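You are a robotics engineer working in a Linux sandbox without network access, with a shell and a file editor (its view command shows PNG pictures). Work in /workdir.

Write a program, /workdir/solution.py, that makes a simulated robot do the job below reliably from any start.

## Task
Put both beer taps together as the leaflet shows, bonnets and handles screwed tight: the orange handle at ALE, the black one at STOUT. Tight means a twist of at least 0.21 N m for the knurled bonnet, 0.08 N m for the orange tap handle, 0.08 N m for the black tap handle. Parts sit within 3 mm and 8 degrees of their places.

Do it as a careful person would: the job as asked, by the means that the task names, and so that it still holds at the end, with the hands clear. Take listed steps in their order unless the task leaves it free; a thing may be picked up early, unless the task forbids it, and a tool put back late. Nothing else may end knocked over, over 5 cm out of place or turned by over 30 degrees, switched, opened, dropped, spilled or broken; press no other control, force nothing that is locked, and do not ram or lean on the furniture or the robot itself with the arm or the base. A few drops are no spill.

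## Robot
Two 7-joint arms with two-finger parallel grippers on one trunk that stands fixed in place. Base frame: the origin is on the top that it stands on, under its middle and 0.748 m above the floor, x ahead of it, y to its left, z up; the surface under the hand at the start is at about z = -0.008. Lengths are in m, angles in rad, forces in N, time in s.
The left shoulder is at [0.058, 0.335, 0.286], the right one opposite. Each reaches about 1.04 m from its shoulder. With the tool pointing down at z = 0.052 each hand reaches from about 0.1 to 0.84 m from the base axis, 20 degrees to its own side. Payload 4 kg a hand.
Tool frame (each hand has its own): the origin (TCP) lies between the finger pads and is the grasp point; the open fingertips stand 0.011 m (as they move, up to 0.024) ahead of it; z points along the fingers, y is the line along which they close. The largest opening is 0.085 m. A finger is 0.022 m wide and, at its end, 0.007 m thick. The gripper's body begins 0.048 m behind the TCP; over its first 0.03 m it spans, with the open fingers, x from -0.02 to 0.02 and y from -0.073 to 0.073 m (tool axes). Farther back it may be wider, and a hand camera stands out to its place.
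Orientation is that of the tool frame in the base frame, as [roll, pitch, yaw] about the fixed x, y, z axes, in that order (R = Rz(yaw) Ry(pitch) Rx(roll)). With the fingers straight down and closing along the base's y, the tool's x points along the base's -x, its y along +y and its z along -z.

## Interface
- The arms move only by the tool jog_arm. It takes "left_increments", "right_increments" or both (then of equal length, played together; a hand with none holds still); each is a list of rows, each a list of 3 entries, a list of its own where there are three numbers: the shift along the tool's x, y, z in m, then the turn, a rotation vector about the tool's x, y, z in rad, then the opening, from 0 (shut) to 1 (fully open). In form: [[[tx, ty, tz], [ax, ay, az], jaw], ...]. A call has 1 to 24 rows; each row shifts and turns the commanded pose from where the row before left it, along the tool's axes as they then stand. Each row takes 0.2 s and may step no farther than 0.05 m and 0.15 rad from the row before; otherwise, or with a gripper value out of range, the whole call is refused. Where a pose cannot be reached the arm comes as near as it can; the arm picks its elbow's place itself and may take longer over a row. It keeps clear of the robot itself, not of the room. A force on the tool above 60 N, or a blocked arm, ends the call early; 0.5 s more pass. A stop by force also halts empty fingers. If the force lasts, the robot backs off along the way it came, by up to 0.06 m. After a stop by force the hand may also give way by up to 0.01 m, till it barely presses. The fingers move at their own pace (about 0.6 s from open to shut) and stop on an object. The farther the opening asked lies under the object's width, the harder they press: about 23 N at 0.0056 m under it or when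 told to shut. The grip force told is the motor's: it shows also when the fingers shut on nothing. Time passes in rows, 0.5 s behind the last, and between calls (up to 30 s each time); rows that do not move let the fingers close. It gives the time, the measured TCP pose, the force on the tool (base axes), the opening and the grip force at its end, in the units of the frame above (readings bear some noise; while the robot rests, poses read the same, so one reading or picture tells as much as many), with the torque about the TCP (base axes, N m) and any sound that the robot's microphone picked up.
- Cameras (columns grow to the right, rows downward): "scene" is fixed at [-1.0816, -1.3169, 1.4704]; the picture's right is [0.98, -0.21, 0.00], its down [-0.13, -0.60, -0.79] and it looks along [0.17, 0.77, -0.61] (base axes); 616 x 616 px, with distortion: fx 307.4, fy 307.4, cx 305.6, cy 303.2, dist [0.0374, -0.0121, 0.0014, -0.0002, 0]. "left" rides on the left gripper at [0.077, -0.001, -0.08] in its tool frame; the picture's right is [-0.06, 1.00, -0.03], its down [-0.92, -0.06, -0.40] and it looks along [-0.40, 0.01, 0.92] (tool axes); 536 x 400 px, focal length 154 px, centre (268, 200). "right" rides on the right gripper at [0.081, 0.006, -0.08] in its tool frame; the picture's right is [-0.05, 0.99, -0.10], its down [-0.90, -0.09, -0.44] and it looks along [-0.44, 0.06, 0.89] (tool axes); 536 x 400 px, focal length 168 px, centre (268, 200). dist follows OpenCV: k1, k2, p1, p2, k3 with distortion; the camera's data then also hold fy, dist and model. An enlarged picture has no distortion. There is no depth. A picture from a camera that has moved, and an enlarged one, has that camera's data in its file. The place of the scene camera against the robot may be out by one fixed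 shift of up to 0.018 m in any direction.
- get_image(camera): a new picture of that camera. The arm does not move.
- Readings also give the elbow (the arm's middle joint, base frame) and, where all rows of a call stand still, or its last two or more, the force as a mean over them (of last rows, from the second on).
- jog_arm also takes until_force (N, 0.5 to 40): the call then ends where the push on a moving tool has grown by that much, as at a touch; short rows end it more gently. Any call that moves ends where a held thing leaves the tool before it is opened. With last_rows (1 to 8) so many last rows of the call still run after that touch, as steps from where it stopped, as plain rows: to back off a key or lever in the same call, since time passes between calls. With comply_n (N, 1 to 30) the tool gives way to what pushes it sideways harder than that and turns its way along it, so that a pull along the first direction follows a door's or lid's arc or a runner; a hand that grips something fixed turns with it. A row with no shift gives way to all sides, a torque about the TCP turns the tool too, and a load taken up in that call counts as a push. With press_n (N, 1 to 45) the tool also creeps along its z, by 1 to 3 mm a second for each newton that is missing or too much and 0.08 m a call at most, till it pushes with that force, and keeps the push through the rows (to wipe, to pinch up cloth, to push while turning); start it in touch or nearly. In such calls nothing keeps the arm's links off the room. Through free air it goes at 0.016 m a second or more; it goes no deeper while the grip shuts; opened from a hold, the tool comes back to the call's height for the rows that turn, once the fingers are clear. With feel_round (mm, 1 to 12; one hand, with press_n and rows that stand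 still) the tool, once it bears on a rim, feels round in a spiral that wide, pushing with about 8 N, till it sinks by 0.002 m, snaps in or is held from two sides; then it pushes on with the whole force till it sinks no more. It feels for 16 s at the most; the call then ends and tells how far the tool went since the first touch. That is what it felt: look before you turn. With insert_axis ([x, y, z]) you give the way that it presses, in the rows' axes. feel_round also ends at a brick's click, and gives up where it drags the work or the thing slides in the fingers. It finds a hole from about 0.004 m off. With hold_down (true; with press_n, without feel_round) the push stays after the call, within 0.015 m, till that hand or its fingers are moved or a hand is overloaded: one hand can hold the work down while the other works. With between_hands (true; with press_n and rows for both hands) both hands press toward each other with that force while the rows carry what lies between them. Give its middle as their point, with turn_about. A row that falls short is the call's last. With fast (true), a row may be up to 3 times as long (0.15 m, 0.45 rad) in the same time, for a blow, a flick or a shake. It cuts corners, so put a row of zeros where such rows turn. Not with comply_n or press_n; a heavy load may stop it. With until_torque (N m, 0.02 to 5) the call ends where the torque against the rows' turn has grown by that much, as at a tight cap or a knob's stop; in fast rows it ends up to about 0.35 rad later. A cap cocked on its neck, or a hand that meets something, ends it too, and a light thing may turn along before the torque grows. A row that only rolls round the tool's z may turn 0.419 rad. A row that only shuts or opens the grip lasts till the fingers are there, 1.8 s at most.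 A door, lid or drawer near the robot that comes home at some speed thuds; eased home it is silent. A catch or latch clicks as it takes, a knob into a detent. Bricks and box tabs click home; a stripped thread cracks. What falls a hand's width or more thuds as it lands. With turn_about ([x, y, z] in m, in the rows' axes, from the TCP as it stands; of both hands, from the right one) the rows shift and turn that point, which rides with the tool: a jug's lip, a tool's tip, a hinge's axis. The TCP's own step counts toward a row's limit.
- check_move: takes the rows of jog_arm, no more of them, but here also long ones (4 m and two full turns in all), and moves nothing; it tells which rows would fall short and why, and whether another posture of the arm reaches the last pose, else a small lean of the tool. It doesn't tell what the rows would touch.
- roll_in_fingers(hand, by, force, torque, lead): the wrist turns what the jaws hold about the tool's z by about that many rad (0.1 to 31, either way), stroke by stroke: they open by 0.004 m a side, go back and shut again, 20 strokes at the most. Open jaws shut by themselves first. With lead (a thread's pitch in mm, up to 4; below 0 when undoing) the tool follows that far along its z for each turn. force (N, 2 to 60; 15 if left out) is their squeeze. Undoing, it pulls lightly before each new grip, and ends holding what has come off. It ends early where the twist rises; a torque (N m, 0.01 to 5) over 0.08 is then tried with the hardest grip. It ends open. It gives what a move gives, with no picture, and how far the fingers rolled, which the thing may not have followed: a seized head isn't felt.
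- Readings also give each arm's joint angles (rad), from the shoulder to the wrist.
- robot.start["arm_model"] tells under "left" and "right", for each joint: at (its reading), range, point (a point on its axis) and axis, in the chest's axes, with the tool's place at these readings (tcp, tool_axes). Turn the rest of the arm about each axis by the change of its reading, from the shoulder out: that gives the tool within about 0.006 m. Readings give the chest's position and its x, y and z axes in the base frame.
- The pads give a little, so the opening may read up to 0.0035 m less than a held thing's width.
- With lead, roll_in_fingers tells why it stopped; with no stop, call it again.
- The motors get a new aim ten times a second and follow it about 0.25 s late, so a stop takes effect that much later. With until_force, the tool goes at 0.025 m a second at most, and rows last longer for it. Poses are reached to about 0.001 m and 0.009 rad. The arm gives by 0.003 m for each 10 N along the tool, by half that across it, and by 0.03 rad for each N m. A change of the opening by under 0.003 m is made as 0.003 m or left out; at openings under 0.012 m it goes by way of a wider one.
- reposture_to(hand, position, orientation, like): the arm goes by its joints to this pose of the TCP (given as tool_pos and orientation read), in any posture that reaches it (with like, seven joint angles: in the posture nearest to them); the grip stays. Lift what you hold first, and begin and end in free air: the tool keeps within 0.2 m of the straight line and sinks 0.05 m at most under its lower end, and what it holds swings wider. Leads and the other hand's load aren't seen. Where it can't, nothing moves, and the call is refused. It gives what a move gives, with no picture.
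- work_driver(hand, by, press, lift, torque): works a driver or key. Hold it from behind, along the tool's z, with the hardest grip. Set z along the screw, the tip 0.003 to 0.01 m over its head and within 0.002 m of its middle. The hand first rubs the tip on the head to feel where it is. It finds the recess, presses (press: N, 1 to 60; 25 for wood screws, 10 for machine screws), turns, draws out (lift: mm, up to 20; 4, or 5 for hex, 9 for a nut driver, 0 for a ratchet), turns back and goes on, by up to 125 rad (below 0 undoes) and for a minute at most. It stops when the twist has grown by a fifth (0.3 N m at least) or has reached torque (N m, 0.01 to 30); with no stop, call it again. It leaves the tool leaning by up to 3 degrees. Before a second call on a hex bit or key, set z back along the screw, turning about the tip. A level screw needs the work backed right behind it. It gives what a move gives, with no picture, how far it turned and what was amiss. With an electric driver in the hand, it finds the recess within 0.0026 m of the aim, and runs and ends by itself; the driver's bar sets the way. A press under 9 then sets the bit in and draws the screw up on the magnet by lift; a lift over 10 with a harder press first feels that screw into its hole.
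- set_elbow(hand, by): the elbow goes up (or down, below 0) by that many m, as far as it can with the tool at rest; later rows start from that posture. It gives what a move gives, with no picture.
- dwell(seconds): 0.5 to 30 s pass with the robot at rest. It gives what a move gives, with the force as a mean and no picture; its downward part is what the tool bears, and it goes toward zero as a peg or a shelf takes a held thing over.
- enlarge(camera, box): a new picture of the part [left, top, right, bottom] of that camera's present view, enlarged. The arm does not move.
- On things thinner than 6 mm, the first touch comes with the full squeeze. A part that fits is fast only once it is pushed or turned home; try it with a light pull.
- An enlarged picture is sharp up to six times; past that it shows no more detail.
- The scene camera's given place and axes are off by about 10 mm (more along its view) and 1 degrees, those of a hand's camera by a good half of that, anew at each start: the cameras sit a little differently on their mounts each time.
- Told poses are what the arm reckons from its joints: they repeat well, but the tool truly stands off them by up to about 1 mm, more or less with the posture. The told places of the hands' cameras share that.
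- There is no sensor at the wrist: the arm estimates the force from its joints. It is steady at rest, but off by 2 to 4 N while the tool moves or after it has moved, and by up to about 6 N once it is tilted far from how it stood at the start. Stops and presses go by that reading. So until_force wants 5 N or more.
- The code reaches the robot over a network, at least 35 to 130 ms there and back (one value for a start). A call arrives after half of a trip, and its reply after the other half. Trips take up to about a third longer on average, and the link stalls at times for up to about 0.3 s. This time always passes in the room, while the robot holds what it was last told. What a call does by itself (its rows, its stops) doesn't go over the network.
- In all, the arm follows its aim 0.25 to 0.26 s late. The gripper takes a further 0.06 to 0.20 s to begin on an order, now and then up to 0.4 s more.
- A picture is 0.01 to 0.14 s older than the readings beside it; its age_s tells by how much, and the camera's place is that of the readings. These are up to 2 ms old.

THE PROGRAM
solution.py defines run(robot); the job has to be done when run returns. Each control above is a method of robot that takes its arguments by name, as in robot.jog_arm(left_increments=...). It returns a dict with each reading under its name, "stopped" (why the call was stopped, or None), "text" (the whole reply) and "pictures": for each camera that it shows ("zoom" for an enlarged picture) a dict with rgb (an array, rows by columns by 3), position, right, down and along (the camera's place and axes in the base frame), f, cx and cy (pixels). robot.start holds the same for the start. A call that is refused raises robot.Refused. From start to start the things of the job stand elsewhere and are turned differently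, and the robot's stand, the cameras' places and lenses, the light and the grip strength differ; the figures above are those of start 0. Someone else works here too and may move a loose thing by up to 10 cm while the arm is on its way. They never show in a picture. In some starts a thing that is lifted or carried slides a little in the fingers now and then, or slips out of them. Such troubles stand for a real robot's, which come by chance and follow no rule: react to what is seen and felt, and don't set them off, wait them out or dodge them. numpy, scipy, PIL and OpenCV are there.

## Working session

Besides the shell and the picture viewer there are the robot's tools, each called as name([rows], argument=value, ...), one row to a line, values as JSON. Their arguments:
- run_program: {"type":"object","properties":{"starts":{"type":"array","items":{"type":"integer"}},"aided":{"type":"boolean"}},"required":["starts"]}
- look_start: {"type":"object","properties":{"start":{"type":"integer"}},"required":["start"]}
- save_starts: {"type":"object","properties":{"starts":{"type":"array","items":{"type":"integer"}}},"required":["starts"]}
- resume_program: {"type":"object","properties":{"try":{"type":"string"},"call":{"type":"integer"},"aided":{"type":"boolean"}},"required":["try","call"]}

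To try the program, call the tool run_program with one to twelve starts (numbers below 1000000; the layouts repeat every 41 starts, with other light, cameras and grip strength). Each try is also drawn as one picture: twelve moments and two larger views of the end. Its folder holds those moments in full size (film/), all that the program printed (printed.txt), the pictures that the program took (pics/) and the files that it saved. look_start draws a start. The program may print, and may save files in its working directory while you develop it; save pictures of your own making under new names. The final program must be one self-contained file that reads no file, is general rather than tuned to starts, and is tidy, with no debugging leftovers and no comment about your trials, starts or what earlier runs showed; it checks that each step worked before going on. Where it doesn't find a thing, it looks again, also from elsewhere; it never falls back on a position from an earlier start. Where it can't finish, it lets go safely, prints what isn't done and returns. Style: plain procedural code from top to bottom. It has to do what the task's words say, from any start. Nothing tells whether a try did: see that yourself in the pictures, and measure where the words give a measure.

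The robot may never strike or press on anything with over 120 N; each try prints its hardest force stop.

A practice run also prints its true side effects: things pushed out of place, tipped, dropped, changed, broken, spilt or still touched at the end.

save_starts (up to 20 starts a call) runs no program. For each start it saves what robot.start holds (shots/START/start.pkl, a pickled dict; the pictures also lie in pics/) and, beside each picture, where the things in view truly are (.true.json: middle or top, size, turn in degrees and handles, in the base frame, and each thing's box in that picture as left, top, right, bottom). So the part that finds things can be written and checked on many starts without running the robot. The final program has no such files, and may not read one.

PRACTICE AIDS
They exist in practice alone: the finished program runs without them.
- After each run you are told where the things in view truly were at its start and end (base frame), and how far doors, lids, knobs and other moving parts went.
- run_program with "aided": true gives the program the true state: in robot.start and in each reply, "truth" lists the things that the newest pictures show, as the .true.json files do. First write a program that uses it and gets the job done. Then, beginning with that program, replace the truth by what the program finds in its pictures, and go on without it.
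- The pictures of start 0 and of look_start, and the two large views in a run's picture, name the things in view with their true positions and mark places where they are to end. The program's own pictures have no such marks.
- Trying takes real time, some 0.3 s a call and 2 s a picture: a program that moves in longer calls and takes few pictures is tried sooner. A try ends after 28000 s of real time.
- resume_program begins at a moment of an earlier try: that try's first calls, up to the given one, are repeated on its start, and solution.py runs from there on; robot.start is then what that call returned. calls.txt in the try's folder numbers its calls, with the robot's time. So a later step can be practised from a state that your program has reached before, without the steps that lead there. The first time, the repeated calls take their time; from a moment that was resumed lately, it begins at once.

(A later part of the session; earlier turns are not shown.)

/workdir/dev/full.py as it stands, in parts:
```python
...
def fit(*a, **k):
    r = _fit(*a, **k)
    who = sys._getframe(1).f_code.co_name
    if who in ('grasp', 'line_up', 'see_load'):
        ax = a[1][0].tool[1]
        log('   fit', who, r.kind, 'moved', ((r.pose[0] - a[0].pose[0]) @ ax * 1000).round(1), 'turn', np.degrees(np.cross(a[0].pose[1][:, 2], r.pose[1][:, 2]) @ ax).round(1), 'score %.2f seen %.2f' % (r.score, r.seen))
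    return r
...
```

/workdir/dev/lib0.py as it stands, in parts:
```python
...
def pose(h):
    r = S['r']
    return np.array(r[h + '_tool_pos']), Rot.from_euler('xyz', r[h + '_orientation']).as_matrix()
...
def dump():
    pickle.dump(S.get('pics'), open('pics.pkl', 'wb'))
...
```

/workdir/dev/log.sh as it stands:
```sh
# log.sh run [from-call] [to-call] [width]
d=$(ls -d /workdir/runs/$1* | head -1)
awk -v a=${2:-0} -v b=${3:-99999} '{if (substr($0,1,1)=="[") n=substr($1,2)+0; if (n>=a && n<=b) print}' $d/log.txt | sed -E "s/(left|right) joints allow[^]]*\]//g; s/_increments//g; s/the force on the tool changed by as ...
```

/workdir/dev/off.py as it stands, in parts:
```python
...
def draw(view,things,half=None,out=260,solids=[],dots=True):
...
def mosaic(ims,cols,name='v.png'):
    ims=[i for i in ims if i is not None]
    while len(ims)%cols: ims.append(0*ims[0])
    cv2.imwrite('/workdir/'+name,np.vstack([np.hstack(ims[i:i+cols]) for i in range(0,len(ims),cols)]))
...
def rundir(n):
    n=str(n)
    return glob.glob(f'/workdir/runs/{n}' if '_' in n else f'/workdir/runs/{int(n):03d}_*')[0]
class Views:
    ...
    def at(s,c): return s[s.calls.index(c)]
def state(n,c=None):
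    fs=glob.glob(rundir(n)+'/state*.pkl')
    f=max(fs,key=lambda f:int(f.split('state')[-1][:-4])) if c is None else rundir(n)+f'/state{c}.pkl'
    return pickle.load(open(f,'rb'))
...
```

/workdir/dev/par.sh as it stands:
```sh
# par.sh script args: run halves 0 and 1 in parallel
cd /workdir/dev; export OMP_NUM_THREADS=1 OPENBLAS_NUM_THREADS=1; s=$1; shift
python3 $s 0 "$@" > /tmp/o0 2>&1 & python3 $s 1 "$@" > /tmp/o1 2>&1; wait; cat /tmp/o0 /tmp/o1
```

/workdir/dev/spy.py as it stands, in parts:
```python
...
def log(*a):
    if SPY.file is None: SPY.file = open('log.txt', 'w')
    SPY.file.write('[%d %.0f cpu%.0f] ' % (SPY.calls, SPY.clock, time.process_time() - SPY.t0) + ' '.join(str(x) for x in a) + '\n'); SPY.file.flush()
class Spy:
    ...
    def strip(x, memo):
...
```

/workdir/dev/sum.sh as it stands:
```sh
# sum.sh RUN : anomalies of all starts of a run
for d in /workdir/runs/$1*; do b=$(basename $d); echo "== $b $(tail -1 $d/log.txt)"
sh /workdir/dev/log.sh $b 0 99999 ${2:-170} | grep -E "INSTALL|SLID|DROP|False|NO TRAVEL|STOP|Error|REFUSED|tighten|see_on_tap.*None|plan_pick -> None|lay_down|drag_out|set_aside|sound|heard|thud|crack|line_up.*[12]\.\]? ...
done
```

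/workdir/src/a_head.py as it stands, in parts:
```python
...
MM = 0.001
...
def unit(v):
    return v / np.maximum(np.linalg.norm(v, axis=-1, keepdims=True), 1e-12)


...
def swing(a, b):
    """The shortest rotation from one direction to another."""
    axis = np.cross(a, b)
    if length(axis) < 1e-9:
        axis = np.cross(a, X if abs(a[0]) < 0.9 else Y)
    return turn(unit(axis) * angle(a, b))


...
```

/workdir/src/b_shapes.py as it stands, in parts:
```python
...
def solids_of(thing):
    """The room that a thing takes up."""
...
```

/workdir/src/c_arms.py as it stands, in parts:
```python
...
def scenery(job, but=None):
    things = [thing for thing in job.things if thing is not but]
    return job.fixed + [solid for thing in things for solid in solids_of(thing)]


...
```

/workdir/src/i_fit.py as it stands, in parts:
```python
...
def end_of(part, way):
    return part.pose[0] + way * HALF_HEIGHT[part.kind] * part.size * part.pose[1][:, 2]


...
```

```bash
cd /workdir; sh dev/sum.sh 039 150
```

```text
== 039_start10 [647 1286 cpu82] CHECKPOINT 647 end
  #INSTALL STOUT
[608 1120] > fit_load -> <black handle p [ 243.1 -122.3 195.1] z [0.009 0.006 1. ] score 0.54 seen 1.0> moved [-1.3 -0.1 2.7] turn 0 SLID
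 [.33 .2 -.03 .12 .2 .46] grip 39 [.27 .24 .17 .23 .44] grip 40 [-.05 .18 .19] grip 40 [.13 .14] grip 40
== 039_start11 [678 1272 cpu85] CHECKPOINT 678 end
  #INSTALL ALE
[264 377] > fit_load -> <bonnet p [296.1 78.8 155.5] z [-0.005 -0.001 1. ] score 0.67 seen 0.8> moved [ 0. -0. 3.6] turn 0 SLID
  #INSTALL STOUT
[328 544] > STOP move pick stopped in row 8 (left hand): the held thing left the tool
[355 567] > NO TRAVEL grasp left [ 0.2248 -0.3515 0.0944] [ 0.1785 -0.2978 0.0738] [-0.2241 0.1294 -0.9659]
[355 567] > grasp -> False 
[372 591] > fit_load -> <bonnet p [ 175.8 -283.3 56.1] z [-0.011 -0.002 -1. ] score 0.44 seen 0.8> moved [ 0.1 -0.2 0.1] turn 0 SLID
  #INSTALL ALE
[551 920] > fit_load -> <orange handle p [329.4 0.1 383.4] z [-0.002 0.728 0.685] score 0.57 seen 0.8> moved [-2.2 0.3 -0.2] turn 2 SLID
  #INSTALL STOUT
[644 1139] > STOP twist start_thread stopped in row 4 (right hand): the torque grew by the amount asked
 [.17 .19 .16 -.07 .27 .26] grip 23 [.15 .22 .17 .06 .03 .21 .17 .14 .08 .16 .24 .06 .15] grip 23 [.21 .15] grip 23 [.02 .29 .21] grip 23
== 039_start12 [449 695 cpu147] CHECKPOINT 449 end
  #INSTALL ALE
[117 181] > fit_load -> <lever p [ 427.1 -187.4 82.3] z [-0.005 -0.001 1. ] score 0.75 seen 0.6> moved [-3.2 -0.3 -0.6] turn 0 SLID
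  #INSTALL STOUT
[150 231] > STOP move pick stopped in row 9 (left hand): the held thing left the tool
  #INSTALL ALE
[289 432] > STOP move pick stopped in row 8 (left hand): the held thing left the tool
[328 484] > fit_load -> <bonnet p [285.2 103.3 154.1] z [-0.009 0.015 1. ] score 0.66 seen 0.8> moved [-0.1 -0. 3.2] turn 1 SLID
[342 502] > see_on_tap left ALE bonnet -> None None
[432 623] > inspect right <bonnet p [285.8 103. 102.2] z [-0.003 -0.008 1. ] score 0.65 seen 1.9> -> False 
[432 623] > plan_pick -> None 
[442 671] > plan_pick -> None 
[449 695] REFUSED {left: 3, press_n: 7, insert_axis: [0.0, 0.0, 1.0]} row 1 steps farther than a row can; nothing moved
 if plan_pick(job, [part], None) or not drag_out(job, part, attempt):
 File "solution.py", line 1577, in drag_out

== 039_start13 [1078 1637 cpu527] CHECKPOINT 1078 end
  #INSTALL ALE
[128 186] > fit_load -> <lever p [305.3 9.2 139.7] z [ 0.005 -0.009 1. ] score 0.44 seen 0.7> moved [-0. -0. 0.] turn 0 SLID
  #INSTALL ALE
[193 280] > fit_load -> <washer p [ 352.3 -204.8 70.2] z [-0.055 -0.033 0.998] score 0.26 seen 0.8> moved [0.4 0.2 3.2] turn 4 SLID
[198 291] > lay_down right -> None 
[233 327] > fit_load -> <washer p [246.3 247.4 73.3] z [0.001 0.018 1. ] score 0.72 seen 0.8> moved [-0.5 -2. -0.6] turn 1 SLID
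  #INSTALL STOUT
[264 365] > STOP travel travel stopped in row 4 (right hand): the held thing left the tool
[264 365] > line_up right STOUT [0. 0. 0.] -> False (<washer p [ 0.3 -1.8 23.6] z [ 0.01 -0.003 -1. ] score 0.86 seen 1.0>, rise 15.4)
[270 371] > see_on_tap right STOUT washer -> None None
[304 408] > grasp -> False 
  #INSTALL ALE
[350 468] > fit_load -> <bonnet p [ 343.2 -307.2 72.7] z [ 0.004 -0. 1. ] score 0.42 seen 0.8> moved [ 0.5 -1.8 -0.2] turn 0 SLID
[366 497] > see_on_tap right ALE bonnet -> None None
[473 642] > lay_down left -> None 
[580 787] > lay_down left -> None 
[688 930] > lay_down left -> None 
[742 1004] . {left: 6} p [0.3052, 0.0127, 0.1711] F [0.2, -0.4, -0.3] M [0.05, 0.14, -0.16] gap 0.0275 29.0 el4 | heard: thud
[756 1021] > see_on_tap left ALE bonnet -> None None
[774 1032] > plan_pick -> None 
[784 1071] > plan_pick -> None 
[815 1142] > drag_out <bonnet p [331.8 -11.8 6.4] z [ 0. 0. -1.] score 0.63 seen 2.7> 5 -> True 
[815 1142] > plan_pick -> None 
[826 1189] > plan_pick -> None 
[852 1244] > drag_out <bonnet p [319.3 -35.3 4.6] z [ 0. 0. -1.] score 0.63 seen 7.0> 6 -> True 
[873 1313] > fit_load -> <bonnet p [263.2 -57.8 38.4] z [-0.012 0.001 -1. ] score 0.37 seen 0.9> moved [-3.6 0.1 4.3] turn 1 SLID
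[878 1324] > fit_load -> <bonnet p [332.1 -0.8 378.9] z [ 0.016 -0.918 0.396] score 0.31 seen 0.9> moved [ 0.2 -0.1 0.4] turn 1 SLID
[882 1329] > fit_load -> <bonnet p [300.4 0.5 459.7] z [-0.005 -0.919 0.393] score 0.31 seen 0.9> moved [0.5 0.3 0.1] turn 0 SLID
[886 1335] > fit_load -> <bonnet p [359.8 -0.4 519.6] z [ 0.002 -0.923 0.386] score 0.32 seen 0.9> moved [ 0.6 -0. 0. ] turn 0 SLID
[886 1335] > hand_over left ALE -> False 
[891 1348] > lay_down left -> None 
[948 1448] > fit_load -> <bonnet p [306.2 7.7 151. ] z [ 0.017 -0.001 1. ] score 0.66 seen 0.8> moved [ 0.3 -2.2 -0.9] turn 1 SLID
[1012 1524] > lay_down right -> None 
[1047 1574] > fit_load -> <bonnet p [ 98.4 173.3 54.5] z [0.002 0.002 1. ] score 0.29 seen 0.8> moved [ 0.2 -1.2 -0.1] turn 0 SLID
[1054 1590] > lay_down right -> None 
[1078 1637] > NO TRAVEL grasp right [0.2007 0.1613 0.1202] [0.0597 0.1639 0.0742] [-0. -0. -1.]
[1078 1637] > grasp -> False 
RuntimeError: too many attempts

== 039_start14 [588 1239 cpu65] CHECKPOINT 588 end
  #INSTALL ALE
[495 874] > STOP twist start_thread stopped in row 10 (left hand): the torque grew by the amount asked
 [.31 .32] grip 27 [.2 .12 .14 .31 .25 .27] grip 26 [.11 .23 .21] grip 26 [.2 .21] grip 26
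== 039_start15 [666 1353 cpu119] CHECKPOINT 666 end
  #INSTALL ALE
[116 166] > STOP move pick stopped in row 9 (right hand): the held thing left the tool
  #INSTALL ALE
[563 984] > STOP twist start_thread stopped in row 5 (left hand): the torque grew by the amount asked
 [.3 .21 .13 .13 .17 .32] grip 24 [.3 .2 .06 .01 .33] grip 25 [.12 .16 .2] grip 24 [.11 .16 .17] grip 25
== 039_start16 [591 1113 cpu63] CHECKPOINT 591 end
  #INSTALL ALE
[460 763] > fit_load -> <orange handle p [307.8 16.6 198.1] z [-0.022 -0.012 1. ] score 0.57 seen 1.0> moved [-2. 0.4 2.7] turn 1 SLID
 [.53 .49] grip 41 [.11 .27 .29] grip 42 [.13 -.05 .19] grip 41 [.13 .14] grip 42
== 039_start4 [647 1159 cpu79] CHECKPOINT 647 end
  #INSTALL STOUT
[327 492] > grasp -> False 
[355 522] > inspect right <bonnet p [ 276.4 -298.9 15.6] z [0. 0. 1.] score 0.74 seen 3.4> -> False 
 [.22 .23 .22 .15 .18 .19 .36 .21 .18 .07 .1 .23 .32] grip 24 [.15 .14 .14 .31 .14 .17 .14 .04 .18 .26] grip 24 [.14 .09 .18] grip 24 [.11 .15 .19] grip 24
== 039_start5 [642 1250 cpu78] CHECKPOINT 642 end
  #INSTALL STOUT
[309 514] > NO TRAVEL grasp right [0.2136 0.3015 0.1187] [0.1624 0.3118 0.0725] [-0.2241 -0.1294 -0.9659]
[309 514] > grasp -> False 
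[320 531] > grasp -> False 
[352 570] > inspect left <bonnet p [158.4 309.4 -0.4] z [-0. -0. 1.] score 0.69 seen 2.3> -> False 
[404 668] > STOP twist start_thread stopped in row 13 (right hand): the torque grew by the amount asked
  #INSTALL ALE
[522 912] > fit_load -> <orange handle p [306.9 107.3 202.4] z [ 0.032 -0.028 0.999] score 0.60 seen 1.0> moved [ 0.6 -0.9 3.6] turn 3 SLID
  #INSTALL STOUT
[582 1074] > fit_load -> <black handle p [332. -0.6 378.1] z [ 0.008 -0.727 0.687] score 0.63 seen 0.9> moved [-1. -0.5 2. ] turn 1 SLID
 [.05 .01 .34 .25 .21 .14 .04 .3] grip 22 [.24 .3 .19 .18 .06 .17 .3] grip 23 [.21 .21] grip 23 [.21 .21] grip 23
== 039_start6 [616 1250 cpu86] CHECKPOINT 616 end
  #INSTALL ALE
[249 337] > STOP move pick stopped in row 5 (right hand): the held thing left the tool
  #INSTALL STOUT
[576 1082] > fit_load -> <black handle p [ 244.2 -141.5 214.9] z [-0.046 -0.023 0.999] score 0.40 seen 1.0> moved [-4.1 -0.1 -0.6] turn 3 SLID
 [.83 .47] grip 40 [.52 .48] grip 40 [.23 .31] grip 40 [.26 .28] grip 40
== 039_start7 [699 1323 cpu89] CHECKPOINT 699 end
  #INSTALL ALE
[245 336] > grasp -> False 
[259 356] > NO TRAVEL grasp left [ 0.2288 -0.3514 0.1318] [ 0.193 -0.3343 0.0793] [ 0. -0. -1.]
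[259 356] > grasp -> False 
[265 360] > NO TRAVEL <genexpr> left [ 0.2291 -0.3512 0.1311] [ 0.2082 -0.2149 0.1311] [ 0. 0. -1.]
  #INSTALL STOUT
[355 558] > inspect right <bonnet p [149.1 240.1 5. ] z [-0. -0. 1.] score 0.80 seen 4.3> -> False 
  #INSTALL ALE
[519 886] > hand_over right ALE -> False 
[524 898] > lay_down right -> None 
  #INSTALL STOUT
[638 1135] > fit_load -> <black handle p [411.1 147.8 63. ] z [0.095 0.995 0.037] score 0.63 seen 1.0> moved [-0. 0.3 -2.2] turn 2 SLID
 [.17 .17 .09 .46 .55] grip 34 [.44 .35] grip 35 [.2 .22] grip 35 [.15 .23] grip 35
== 039_start9 [589 1210 cpu67] CHECKPOINT 589 end
  #INSTALL STOUT
[313 514] > NO TRAVEL grasp left [ 0.2177 -0.359 0.1237] [ 0.1968 -0.3543 0.0823] [ 0. 0. -1.]
[313 514] > grasp -> False 
[333 550] > STOP twist start_thread stopped in row 14 (left hand): the torque grew by the amount asked
  #INSTALL ALE
[467 812] > fit_load -> <orange handle p [265.9 16.8 213.6] z [ 0.018 -0. 1. ] score 0.58 seen 0.9> moved [-1.8 0.1 -1.7] turn 1 SLID
 [.24 .17 .27 .52] grip 36 [.34 .31] grip 36 [.22 .2] grip 36 [.48 .53] grip 36
```

```bash
cd /workdir/dev; cat > mpics.py <<'E'
# mpics.py cols scale run:call,call,a-b ...
from off import *
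cols,sc=int(sys.argv[1]),float(sys.argv[2]);ims=[]
for arg in sys.argv[3:]:
    r,cs=arg.split(':');V=Views(r)
    for a in cs.split(','):
        lo,hi=(a.split('-')*2)[:2]
        for c in [c for c in V.calls if int(lo)<=c<=int(hi)]:
            im=cv2.imread(V.files[V.calls.index(c)])[::-1,::-1]
            im=cv2.resize((255*(im/255.)**0.7).astype(np.uint8),(int(536*sc),int(400*sc)),interpolation=cv2.INTER_AREA)
            cv2.putText(im,r.split('start')[-1]+':'+str(c),(3,12),0,0.45,(0,255,255),1);ims.append(im)
mosaic(ims,cols)
E
python3 mpics.py 4 0.7 039_start12:336-342 039_start13:360-366,750-756 039_start4:350-355 039_start5:347-352 039_start7:350-355
```

```text
(no output)
```

View /workdir/v.png

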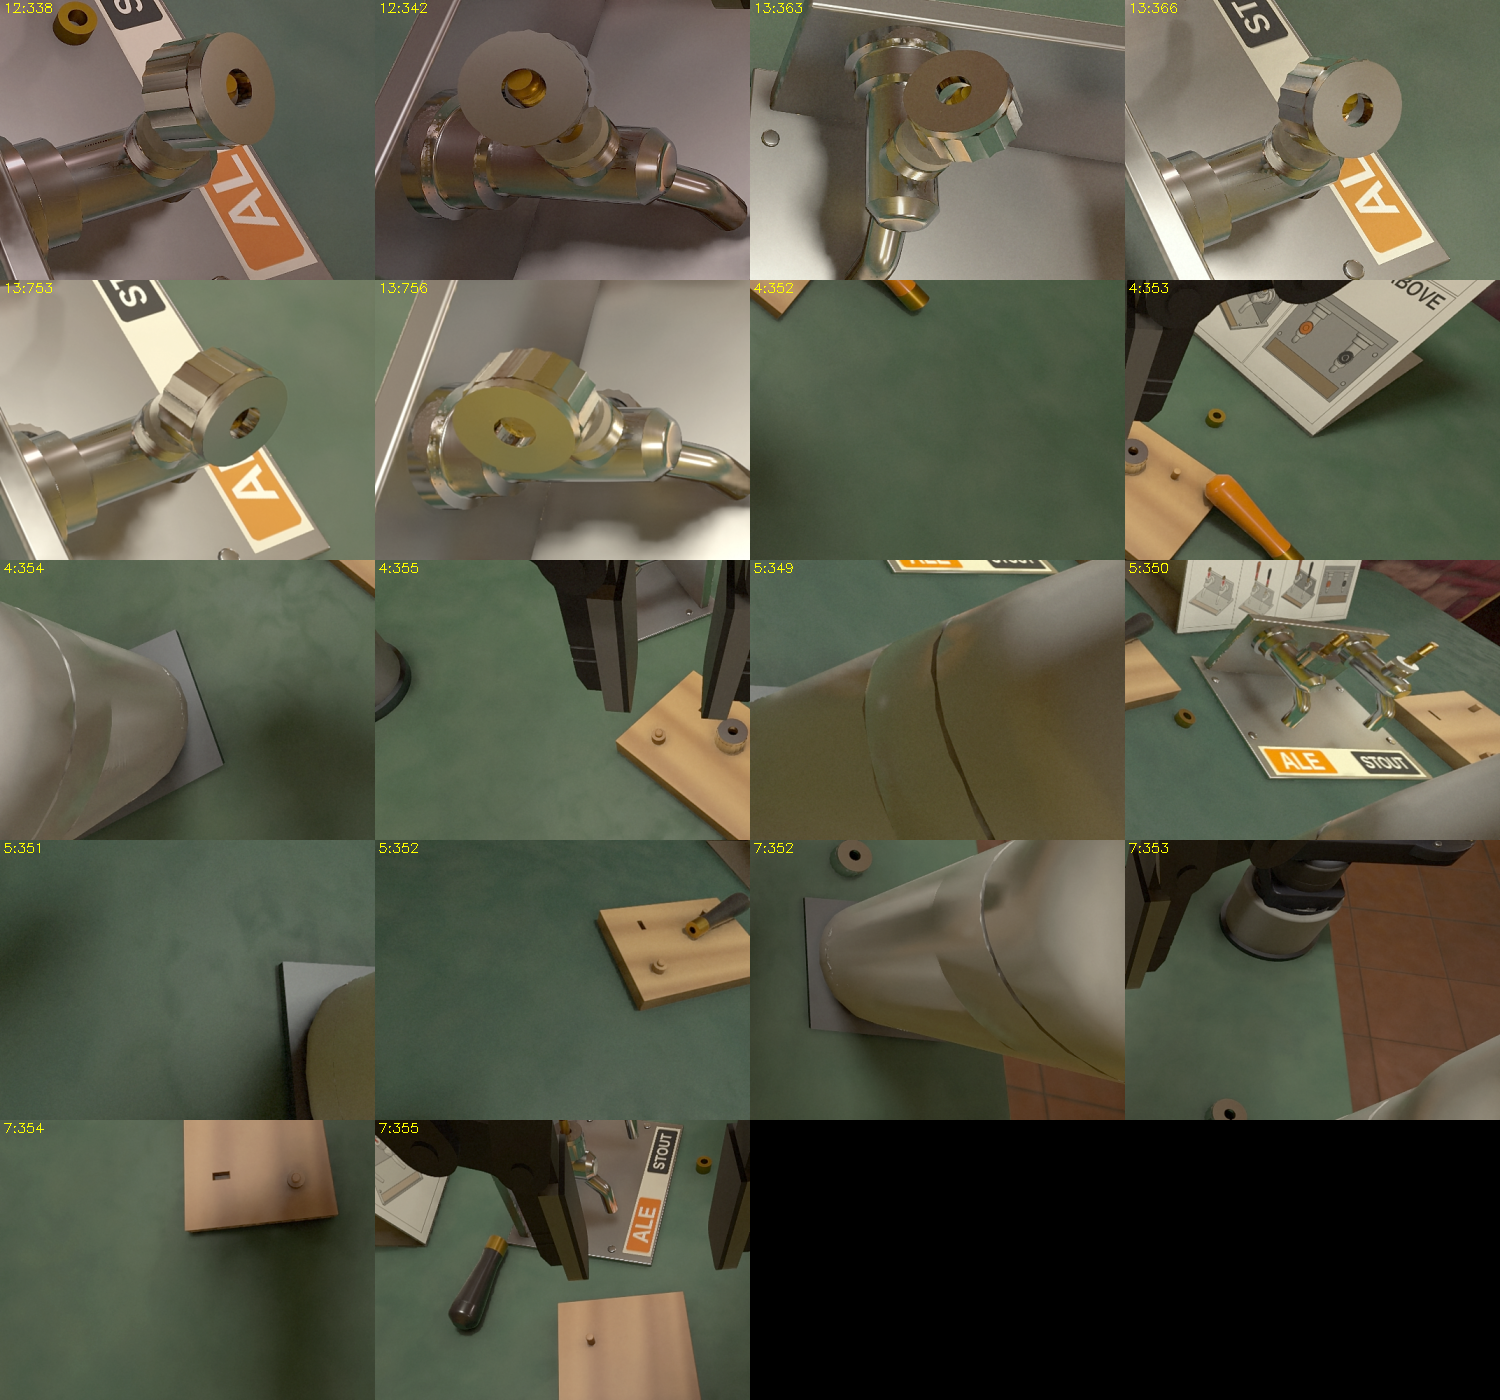

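```bash
cd /workdir; sh dev/log.sh 039_start12 322 336 210; echo; sh dev/log.sh 039_start13 349 361 210; echo; sh dev/log.sh 039_start13 730 745 210
```

```text
[322 475] . {left: 9} p [0.2285, -0.1995, 0.0785] F [-0.4, 0.6, -2.0] M [0.11, -0.24, -0.18] gap 0.0288 23.0 el7 | 
[323 475] > fit_load -> <bonnet p [ 228.2 -199.9 58.3] z [-0.002 -0. 1. ] score 0.66 seen 0.8> moved [-0.2 0.3 0.6] turn 1
[323 475] > pick -> True 
[324 476] . set_elbow {hand: left, by: 0.1} p [0.2284, -0.1996, 0.0783] F [-0.8, 1.5, -0.3] M [-0.03, -0.33, -0.03] gap 0.0288 22.8 el4 | 
[326 482] . {left: 24} p [0.2788, 0.0704, 0.1688] F [-1.3, -0.5, -0.7] M [0.08, -0.32, 0.12] gap 0.0288 22.7 el5 | 
[327 484] . {left: 6} p [0.2848, 0.103, 0.1774] F [-1.5, -1.1, -1.4] M [0.29, -0.49, 0.14] gap 0.0285 23.2 el5 | 
[328 484] > fit_load -> <bonnet p [285.2 103.3 154.1] z [-0.009 0.015 1. ] score 0.66 seen 0.8> moved [-0.1 -0. 3.2] turn 1 SLID
[328 484] fit line_up lever moved [-0.4 2.2 0. ] turn [0.1 0. 0. ] score 0.33 seen 0.40
[329 487] . {left: 5} p [0.286, 0.1026, 0.1484] F [0.1, 0.4, 0.0] M [0.1, -0.1, 0.34] gap 0.0285 22.7 el6 | 
[330 488] . {left: 2} p [0.286, 0.1025, 0.1487] F [0.2, 0.4, 0.0] M [0.1, -0.07, 0.34] gap 0.0285 22.9 el6 | 
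[331 489] . {left: 2} p [0.285, 0.1028, 0.1497] F [0.5, 0.5, -1.1] M [0.1, -0.07, 0.25] gap 0.0285 23.0 el6 | 
[332 490] . {left: 2} p [0.286, 0.1027, 0.1481] F [-0.2, 0.4, -1.3] M [0.07, -0.18, 0.28] gap 0.0285 22.5 el6 | 
[332 490] > line_up left ALE [0. 0. 0.] -> True (<bonnet p [ 0.1 0.3 23.3] z [ 0.022 -0. -1. ] score 0.67 seen 1.0>, rise 42.0)
[333 492] . {left: 23, until_force: 6} p [0.2862, 0.1033, 0.1343] F [0.1, 0.4, 0.0] M [0.02, -0.12, 0.18] gap 0.0285 22.9 el6 | stopped in row 9 (left hand): TOUCH
[334 494] . {left: 2} p [0.2862, 0.1033, 0.1342] F [0.0, 0.5, -0.3] M [0.03, -0.12, 0.17] gap 0.0408 0.0 el6 | 
[335 496] . {left: 6} p [0.286, 0.1044, 0.1951] F [-0.4, -0.6, -1.4] M [0.28, -0.11, -0.01] gap 0.0408 0.1 el4 | 
[335 496] > put_on left ALE -> True 

[349 468] . {right: 9} p [0.343, -0.3091, 0.0918] F [0.3, -1.6, -0.5] M [0.28, -0.03, -0.16] gap 0.0275 29.3 el6 | 
[350 468] > fit_load -> <bonnet p [ 343.2 -307.2 72.7] z [ 0.004 -0. 1. ] score 0.42 seen 0.8> moved [ 0.5 -1.8 -0.2] turn 0 SLID
[350 468] > pick -> True 
[351 471] . set_elbow {hand: right, by: 0.1} p [0.3431, -0.3092, 0.0917] F [0.7, -2.0, -0.1] M [0.39, -0.02, -0.15] gap 0.0275 29.7 el2 | 
[353 477] . {right: 24} p [0.376, -0.0178, 0.1497] F [-0.2, -1.7, 0.4] M [0.4, -0.09, -0.05] gap 0.0275 28.6 el9 | 
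[354 479] . {right: 11} p [0.3048, 0.0125, 0.1697] F [0.6, -2.0, -1.2] M [0.58, 0.14, -0.02] gap 0.0275 28.9 el13 | 
[355 479] > fit_load -> <bonnet p [305.5 10.5 150.5] z [ 0.007 -0.011 1. ] score 0.69 seen 0.8> moved [ 0.1 -0.3 0.1] turn 1
[355 479] fit line_up lever moved [ 0.5 -1. 0. ] turn [ 0. -0. -0.] score 0.14 seen 0.48
[356 481] . {right: 5} p [0.3047, 0.0129, 0.1377] F [-0.2, -1.1, -0.3] M [0.3, -0.04, 0.07] gap 0.0275 28.8 el13 | 
[356 481] > line_up right ALE [0. 0. 0.] -> True (<bonnet p [ 0.3 -2.1 19.2] z [-0.001 -0.013 -1. ] score 0.63 seen 1.0>, rise 42.1)
[357 484] . {right: 23, until_force: 6} p [0.3051, 0.0129, 0.1231] F [-0.3, -0.7, 2.5] M [0.13, -0.02, 0.16] gap 0.0275 29.2 el13 | stopped in row 10 (right hand): TOUCH
[358 485] . {right: 2} p [0.305, 0.0129, 0.123] F [-0.1, -0.7, 1.9] M [0.14, -0.02, 0.16] gap 0.0397 0.0 el13 | 
[359 487] . {right: 5} p [0.3047, 0.0125, 0.1827] F [0.2, -0.1, 0.8] M [0.06, 0.1, -0.25] gap 0.0397 0.1 el13 | 
[359 487] > put_on right ALE -> True 
[360 489] . set_elbow {hand: right, by: 0.1} p [0.3046, 0.0124, 0.1828] F [0.8, -0.5, 1.1] M [-0.13, 0.05, -0.08] gap 0.0397 0.0 el1 | 

[730 990] . {left: 5} p [0.3056, 0.0099, 0.1585] F [-1.4, 0.5, -0.9] M [-0.11, -0.25, -0.28] gap 0.0282 29.0 el11 | 
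[731 992] . set_elbow {hand: left, by: 0.1} p [0.3059, 0.01, 0.1583] F [-0.4, -0.1, -0.9] M [0.04, 0.04, -0.09] gap 0.0282 29.0 el5 | 
[733 994] . {left: 6} p [0.3057, 0.0097, 0.1706] F [-0.4, -0.3, -1.2] M [0.02, 0.01, -0.35] gap 0.0282 28.8 el4 | 
[734 994] > fit_load -> <bonnet p [305.5 10.1 150.8] z [-0.003 -0.082 0.997] score 0.66 seen 0.9> moved [-0.2 -0. 0.1] turn 4
[734 994] fit line_up lever moved [1.4 0.3 0. ] turn [-0. -0. 0.] score 0.14 seen 0.43
[735 996] . {left: 6} p [0.3048, 0.0119, 0.138] F [-0.4, 0.0, 1.3] M [0.24, 0.02, -0.07] gap 0.0282 28.6 el4 | 
[736 997] . {left: 2} p [0.3062, 0.0109, 0.1389] F [-0.2, 1.0, 0.2] M [-0.22, 0.05, -0.14] gap 0.0282 29.0 el4 | 
[737 998] . {left: 2} p [0.3058, 0.012, 0.1386] F [-0.1, 0.1, 0.5] M [0.07, 0.02, -0.3] gap 0.0282 28.7 el4 | 
[738 999] . {left: 2} p [0.3059, 0.0109, 0.1383] F [-0.3, 0.8, 0.9] M [0.0, -0.05, -0.25] gap 0.0282 28.2 el4 | 
[738 999] > line_up left ALE [0. 0. 0.] -> True (<bonnet p [ 0.3 -0.1 19.8] z [-0.077 -0.006 -0.997] score 0.72 seen 1.0>, rise 42.1)
[739 1000] . {left: 23, until_force: 6} p [0.3058, 0.011, 0.1348] F [0.1, 1.2, 1.8] M [-0.16, 0.1, 0.0] gap 0.0275 29.0 el4 | stopped in row 5 (left hand): TOUCH
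[740 1002] . {left: 5} p [0.3057, 0.0118, 0.159] F [-0.5, -0.7, -1.4] M [0.02, -0.15, -0.26] gap 0.0275 28.8 el3 | 
[742 1004] . {left: 6} p [0.3052, 0.0127, 0.1711] F [0.2, -0.4, -0.3] M [0.05, 0.14, -0.16] gap 0.0275 29.0 el4 | heard: thud
[743 1004] > fit_load -> <bonnet p [305.1 11.6 152. ] z [ 0.05 -0.252 0.967] score 0.58 seen 0.8> moved [ 0.1 -0. -0.7] turn 15
[743 1004] fit line_up lever moved [ 2.1 0.4 -0.2] turn [ 0.1 0. -0. ] score 0.51 seen 0.44
[744 1007] . {left: 6} p [0.3045, 0.0189, 0.1363] F [-0.5, 0.8, 0.2] M [0.04, -0.07, -0.19] gap 0.0275 29.5 el1 | 
[745 1008] . {left: 2} p [0.3044, 0.0199, 0.1369] F [0.0, 0.5, -0.3] M [0.13, -0.03, -0.21] gap 0.0275 28.9 el1 | 
```

```bash
cd /workdir; for s in 13 12; do sh dev/log.sh 039_start$s 0 370 190 | grep -E "calibrate|fit grasp|fit line_up|> line_up|see_on_tap" | sed 's/\[0. 0. 0.\] -> True//' | cut -c1-150; echo; done; cd dev;  python3 mpics.py 3 0.9 039_start13:350,355,233 039_start12:323,328
```

```text
[46 61] > calibrate_camera -> <label p [249.7 -51.2 -3.9] z [0. 0. 1.] score 0.00 seen 0.0> 0.2541082824194919
[89 118] > calibrate_camera -> <label p [248.6 -52.2 -3.8] z [0. 0. 1.] score 0.00 seen 0.0> 0.6814012430144014
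[117 170] fit grasp lever moved [-1. -2.2 0. ] turn [-0.6 -0.3 0. ] score 0.73 seen 0.77
[128 186] fit line_up neck moved [ 0.2 -1.1 -0. ] turn [-0. -0.1 -0. ] score 0.62 seen 1.00
[129 189] > line_up right ALE  (<lever p [ 0.7 -1.4 28.1] z [-0.004 0.017 -1. ] score 0.73 seen 0.8>, rise 27.5)
[138 200] > see_on_tap right ALE lever -> <lever p [305.7 10. 79.5] z [-0.006 0.018 1. ] score 0.74 seen 1.0> rise 0.4 off [0.1 0.2]
[151 221] fit grasp lever moved [-0.2 -0.2 -0. ] turn [ 0. -0.4 -0. ] score 0.68 seen 0.80
[161 235] fit line_up neck moved [-0. -0.3 -0. ] turn [-0. 0. -0.] score 0.67 seen 1.00
[165 241] > line_up left STOUT  (<lever p [-0.3 -0.2 28.6] z [ 0.007 -0. -1. ] score 0.68 seen 0.8>, rise 26.7)
[174 253] > see_on_tap left STOUT lever -> <lever p [318.9 -98.1 78.8] z [-0.006 -0.003 1. ] score 0.73 seen 1.0> rise -0.3 off [0.6 0.3]
[187 271] fit grasp washer moved [-0.1 -0.4 0. ] turn [-0.3 -0.4 0. ] score 0.84 seen 1.00
[226 317] fit grasp washer moved [-0.5 -0.7 0. ] turn [-0.2 -0.5 0. ] score 0.83 seen 1.00
[236 330] fit line_up lever moved [-0.6 -0.7 -0. ] turn [-0.1 0. -0. ] score 0.55 seen 0.45
[237 332] > line_up right ALE  (<washer p [-0.7 -2. 20.1] z [ 0.019 0.003 -1. ] score 0.83 seen 1.0>, rise 34.9)
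[246 343] > see_on_tap right ALE washer -> <washer p [305.1 9.8 78.4] z [-0.008 0.01 1. ] score 0.79 seen 1.7> rise 0.4 off [-0.4 0.1]
[255 353] fit grasp washer moved [-0.2 -0.6 0. ] turn [-0.3 -0.5 0. ] score 0.86 seen 1.00
[264 365] > line_up right STOUT [0. 0. 0.] -> False (<washer p [ 0.3 -1.8 23.6] z [ 0.01 -0.003 -1. ] score 0.86 seen 1.0>, rise 15.4)
[270 371] > see_on_tap right STOUT washer -> None None
[297 397] fit grasp washer moved [ 0.3 -0.5 0. ] turn [-0.3 -0.3 0. ] score 0.87 seen 1.00
[313 419] fit grasp washer moved [-1. -1.1 0. ] turn [-0.3 -0.6 0. ] score 0.84 seen 1.00
[321 431] fit line_up lever moved [-0.7 -1.6 0. ] turn [-0.1 0. 0. ] score 0.47 seen 0.46
[325 436] > line_up right STOUT  (<washer p [ 0. -2.3 23.1] z [ 0.002 -0.003 -1. ] score 0.84 seen 1.0>, rise 33.6)
[334 448] > see_on_tap right STOUT washer -> <washer p [316.9 -98.7 78.4] z [-0.011 0.001 1. ] score 0.78 seen 1.6> rise 0.4 off [-1.4 -0.3]
[343 458] fit grasp bonnet moved [ 1.1 -0.7 -0. ] turn [-0.3 -0.4 0. ] score 0.63 seen 1.00
[355 479] fit line_up lever moved [ 0.5 -1. 0. ] turn [ 0. -0. -0.] score 0.14 seen 0.48
[356 481] > line_up right ALE  (<bonnet p [ 0.3 -2.1 19.2] z [-0.001 -0.013 -1. ] score 0.63 seen 1.0>, rise 42.1)
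[366 497] > see_on_tap right ALE bonnet -> None None

[37 57] > calibrate_camera -> <label p [229.6 36.9 -1.5] z [0. 0. 1.] score 0.00 seen 0.0> 0.7255750197574524
[82 117] > calibrate_camera -> <label p [227.7 38.4 -1.4] z [0. 0. 1.] score 0.00 seen 0.0> 0.3733572610582775
[110 170] fit grasp lever moved [-0.6 0.3 -0. ] turn [-0.1 -0.1 -0. ] score 0.35 seen 0.78
[121 187] fit line_up neck moved [-0.3 -1.1 0. ] turn [ 0. 0. -0.] score 0.67 seen 1.00
[125 192] > line_up right ALE  (<lever p [-3. -0. 27.7] z [-0.005 -0. -1. ] score 0.35 seen 0.8>, rise 29.0)
[134 204] > see_on_tap right ALE lever -> <lever p [285.9 103.4 84.6] z [-0.002 -0.005 1. ] score 0.74 seen 1.0> rise -1.1 off [-1.6 0.9]
[147 224] fit grasp lever moved [-0.5 -0.1 -0. ] turn [ 0.1 0.2 -0. ] score 0.70 seen 0.80
[179 263] fit grasp lever moved [-0. -0.4 -0. ] turn [ 0.1 -0.2 -0. ] score 0.79 seen 0.78
[188 279] fit line_up neck moved [-0.2 -0.5 -0. ] turn [0. 0. 0.] score 0.64 seen 1.00
[192 284] > line_up left STOUT  (<lever p [-0.9 0. 28.4] z [-0.003 0.005 -1. ] score 0.79 seen 0.8>, rise 28.4)
[201 296] > see_on_tap left STOUT lever -> <lever p [301.6 -11.1 86.9] z [-0.006 0.009 1. ] score 0.67 seen 1.0> rise 1.3 off [ 0. -0.2]
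[215 317] fit grasp washer moved [-0.4 0.1 -0. ] turn [0. 0.1 0. ] score 0.84 seen 1.00
[225 331] fit line_up lever moved [-0.2 0.3 -0. ] turn [-0.1 0. -0. ] score 0.61 seen 0.47
[228 335] > line_up right ALE  (<washer p [-0.8 -0.1 21.4] z [ 0.005 -0.004 -1. ] score 0.84 seen 1.0>, rise 35.1)
[237 350] > see_on_tap right ALE washer -> <washer p [286.1 103.4 83.1] z [-0.002 0.001 1. ] score 0.82 seen 1.7> rise -1.4 off [-1.4 0.9]
[252 378] fit grasp washer moved [0.4 0.1 0. ] turn [ 0.1 0.2 -0. ] score 0.82 seen 1.00
[259 390] fit line_up lever moved [ 0.9 0.2 -0.2] turn [ 0. 0. -0.] score 0.57 seen 0.32
[263 395] > line_up left STOUT  (<washer p [-0.2 0.2 21.1] z [-0.268 0.001 -0.963] score 0.82 seen 1.0>, rise 37.6)
[273 410] > see_on_tap left STOUT washer -> <washer p [302.1 -11.5 84.7] z [-0.004 0.003 1. ] score 0.82 seen 1.7> rise 0.2 off [ 0.6 -0.6]
[283 421] fit grasp bonnet moved [ 0. 0.3 -0. ] turn [-0. -0.1 0. ] score 0.68 seen 1.00
[316 465] fit grasp bonnet moved [0.4 0.3 0. ] turn [0.1 0.4 0. ] score 0.67 seen 1.00
[328 484] fit line_up lever moved [-0.4 2.2 0. ] turn [0.1 0. 0. ] score 0.33 seen 0.40
[332 490] > line_up left ALE  (<bonnet p [ 0.1 0.3 23.3] z [ 0.022 -0. -1. ] score 0.67 seen 1.0>, rise 42.0)
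[342 502] > see_on_tap left ALE bonnet -> None None
```

View /workdir/v.png

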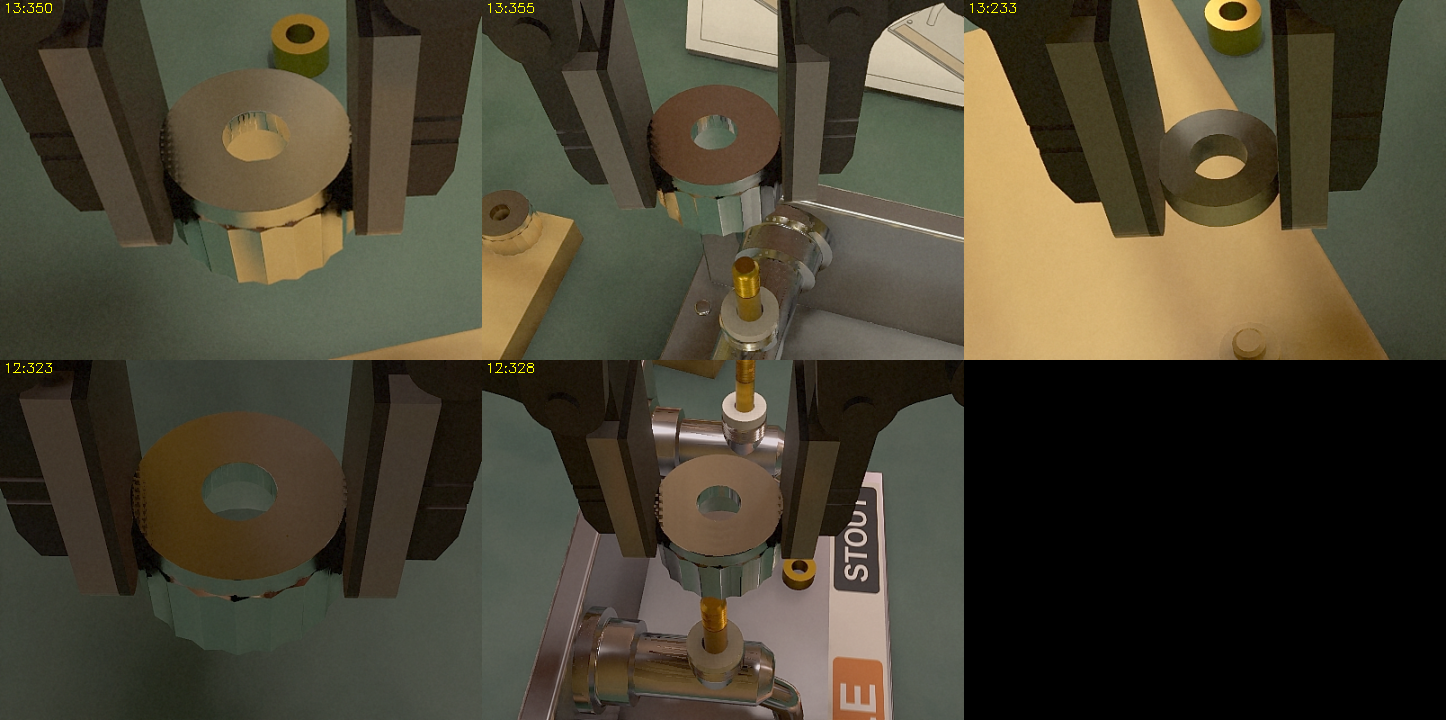

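```bash
cd /workdir/dev; cat > qline.py <<'E'
from off import *
import re
R=[os.path.basename(d) for a in sys.argv[2:] for d in sorted(glob.glob('/workdir/runs/%s*'%a))]
def cases(r):
    V=Views(r);L=open(rundir(r)+'/log.txt').read().split('\n')
    for i,l in enumerate(L):
        m=re.match(r'\[(\d+) .*CHECKPOINT (\d+) INSTALL (\w+) (.*)',l)
        if m: job=state(r,int(m[2]));tap=[t for t in job.taps if t.name==m[3]][0];kind=m[4].strip();n=0
        if 'fit line_up' in l:
            c=int(l[1:].split()[0]);m=re.search(r'p \[(.*?)\] z \[(.*?)\]',L[i-1])
            if not m: continue
            p,z=[np.array(x.split(),float) for x in m.groups()];n+=1
            yield job,tap,Record(kind=kind,size=job.size,pose=(p*MM,swing(Z,unit(z)))),V.at(c),n
if __name__=='__main__':
  out=[]
  for r in R[int(sys.argv[1])::2]:
    for job,tap,load,v,n in cases(r):
        d={}
        for k,t in (tap.parts or {'neck':tap}).items():
            f=fit(t,[v],0.003,[0.002,0.002,0,0.004,0.004,0,0],scenery(job,t)+solids_of(load))
            top=end_of(f,1) if k=='lever' else f.pose[0]
            d[k]=(f.score,f.seen,(((top-tap.pose[0])*[1,1,0])@v.tool[1])[:2]*1000)
        out.append((r,v.call,load.kind,n,d))
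  pickle.dump(out,open('/tmp/ql%s.pkl'%sys.argv[1],'wb'))
E
sh par.sh qline.py 027 028 039; cat > q1.py <<'E'
import pickle,numpy as np
np.set_printoptions(precision=2,suppress=True,linewidth=170)
O=pickle.load(open('/tmp/ql0.pkl','rb'))+pickle.load(open('/tmp/ql1.pkl','rb'))
for kind in ('lever','washer','bonnet','collar','handle'):
    o=[x for x in O if kind in x[2]]
    print(kind,len(o),'tries',np.bincount([x[3] for x in o]))
    for k in o[0][4]:
        s=np.array([x[4][k][0] for x in o]);p=np.array([x[4][k][2] for x in o])
        print('   ',k,'score',np.percentile(s,[0,10,25,50,90]),'seen %.2f'%np.median([x[4][k][1] for x in o]),'pos',p.mean(0),p.std(0), end=' ')
        if k not in('lever','neck'):
            d=np.array([x[4][k][2]-x[4]['lever'][2] for x in o if x[4]['lever'][0]>.35]);print('vs lever',len(d),d.mean(0),d.std(0),abs(d).max(0),end='')
        print()
E
python3 q1.py
```

```text
lever 24 tries [ 0 24]
    neck score [0.49 0.62 0.62 0.67 0.7 ] seen 1.00 pos [-0.03 -0.25] [0.4  0.48] 
washer 24 tries [ 0 24]
    lever score [0.49 0.55 0.56 0.6  0.66] seen 0.46 pos [ 0.1  -0.21] [0.56 0.61] 
bonnet 59 tries [ 0 22  2  2  1  1  1  1  1  1  1  1  1  1  1  1  1  1  1  1  1  1  1  1  1  1  1  1  1  1  1  1  1  1  1  1  1]
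    lever score [0.   0.13 0.16 0.19 0.63] seen 0.44 pos [0.32 0.28] [0.87 0.8 ] 
    washer score [0.   0.   0.09 0.2  0.67] seen 0.81 pos [-0.04 -0.62] [0.71 1.17] vs lever 22 [-0.08  0.01] [0.58 0.49] [1.42 1.1 ]
collar 22 tries [ 0 20  2]
    lever score [0.47 0.48 0.52 0.57 0.64] seen 0.43 pos [ 0.11 -0.12] [0.54 0.47] 
    washer score [0. 0. 0. 0. 0.] seen 0.00 pos [-0.07 -0.08] [0.45 0.39] vs lever 22 [-0.18  0.04] [0.55 0.56] [1.04 1.25]
    bonnet score [0.   0.43 0.55 0.58 0.59] seen 0.46 pos [ 0.1  -0.01] [0.56 0.4 ] vs lever 22 [-0.01  0.11] [0.5  0.25] [1.21 0.69]
handle 24 tries [ 0 20  4]
    lever score [0.28 0.33 0.37 0.41 0.5 ] seen 0.37 pos [ 0.15 -0.04] [0.47 0.43] 
    washer score [0. 0. 0. 0. 0.] seen 0.00 pos [0.02 0.11] [0.57 0.44] vs lever 19 [-0.05  0.1 ] [0.67 0.53] [1.88 1.05]
    bonnet score [0.41 0.45 0.47 0.51 0.6 ] seen 0.78 pos [ 0.04 -0.1 ] [0.47 0.4 ] vs lever 19 [-0.1  -0.02] [0.5  0.28] [1.01 0.45]
    collar score [0.42 0.47 0.49 0.54 0.61] seen 0.82 pos [-0.52  0.1 ] [0.68 0.53] vs lever 19 [-0.62  0.18] [0.52 0.37] [1.54 0.77]
```

```bash
cd /workdir/dev; cat > q1.py <<'E'
from qline import *
O=pickle.load(open('/tmp/ql0.pkl','rb'))+pickle.load(open('/tmp/ql1.pkl','rb'))
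for x in O:
    if x[2]=='bonnet' and x[3]==1: print(x[0][9:],x[1],' '.join('%s %.2f %s'%(k,v[0],v[2].round(1)) for k,v in x[4].items()))
ims=[]
for r,c in (('039_start12',328),('039_start13',355)):
    for job,tap,load,v,n in cases(r):
        if v.call==c:
            for k,t in tap.parts.items():
                s=scenery(job,t)+solids_of(load)
                f=fit(t,[v],0.003,[0.002,0.002,0,0.004,0.004,0,0],s)
                ims+=[draw(v,[t],out=350,solids=s,half=50),draw(v,[f],out=350,solids=s,half=50)]
            break
mosaic(ims,4)
E
python3 q1.py
```

```text
10 261 lever 0.59 [ 1.3 -1. ] washer 0.60 [ 1.3 -1.2]
10 329 lever 0.37 [ 0.6 -0.1] washer 0.59 [ 0.1 -0.6]
12 328 lever 0.32 [0.7 0.7] washer 0.33 [1.  1.2]
14 244 lever 0.73 [-0.6  1. ] washer 0.00 [-0.   0.2]
14 308 lever 0.60 [0.5 0.8] washer 0.00 [-0.2  0.1]
16 248 lever 0.45 [-0.2  0.1] washer 0.58 [-0.9  0.1]
16 311 lever 0.61 [0.7 0.4] washer 0.68 [0.4 0.5]
5 246 lever 0.55 [-0.3 -0.2] washer 0.59 [-0.  -0.8]
5 381 lever 0.66 [-0.5 -0.4] washer 0.00 [ 0.4 -0.3]
7 281 lever 0.48 [-0.4  0.2] washer 0.65 [-1.2  0.3]
7 378 lever 0.66 [ 0.1 -0.4] washer 0.00 [-0.2  0.5]
11 264 lever 0.61 [0.3 0.1] washer 0.71 [0.4 0. ]
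11 395 lever 0.57 [-0.2 -0.2] washer 0.68 [ 0.2 -0.1]
13 355 lever 0.52 [ 0.5 -2.1] washer 0.67 [ 0.9 -2.2]
15 324 lever 0.69 [-0.3 -1.3] washer 0.67 [ 0.3 -1.5]
15 391 lever 0.65 [ 0.1 -1.1] washer 0.00 [-0.2 -0. ]
4 250 lever 0.55 [0.5 0.3] washer 0.60 [0.6 0.2]
4 375 lever 0.61 [-0.4 -0.4] washer 0.67 [-0.6  0.1]
6 287 lever 0.64 [-0.4  0.1] washer 0.76 [-1.2  0.8]
6 346 lever 0.54 [-0.7  0.2] washer 0.60 [-0.8  0.4]
9 258 lever 0.62 [0.2 0.4] washer 0.73 [0.1 0.8]
9 329 lever 0.62 [-0.7  0.4] washer 0.60 [0.3 0.2]
```

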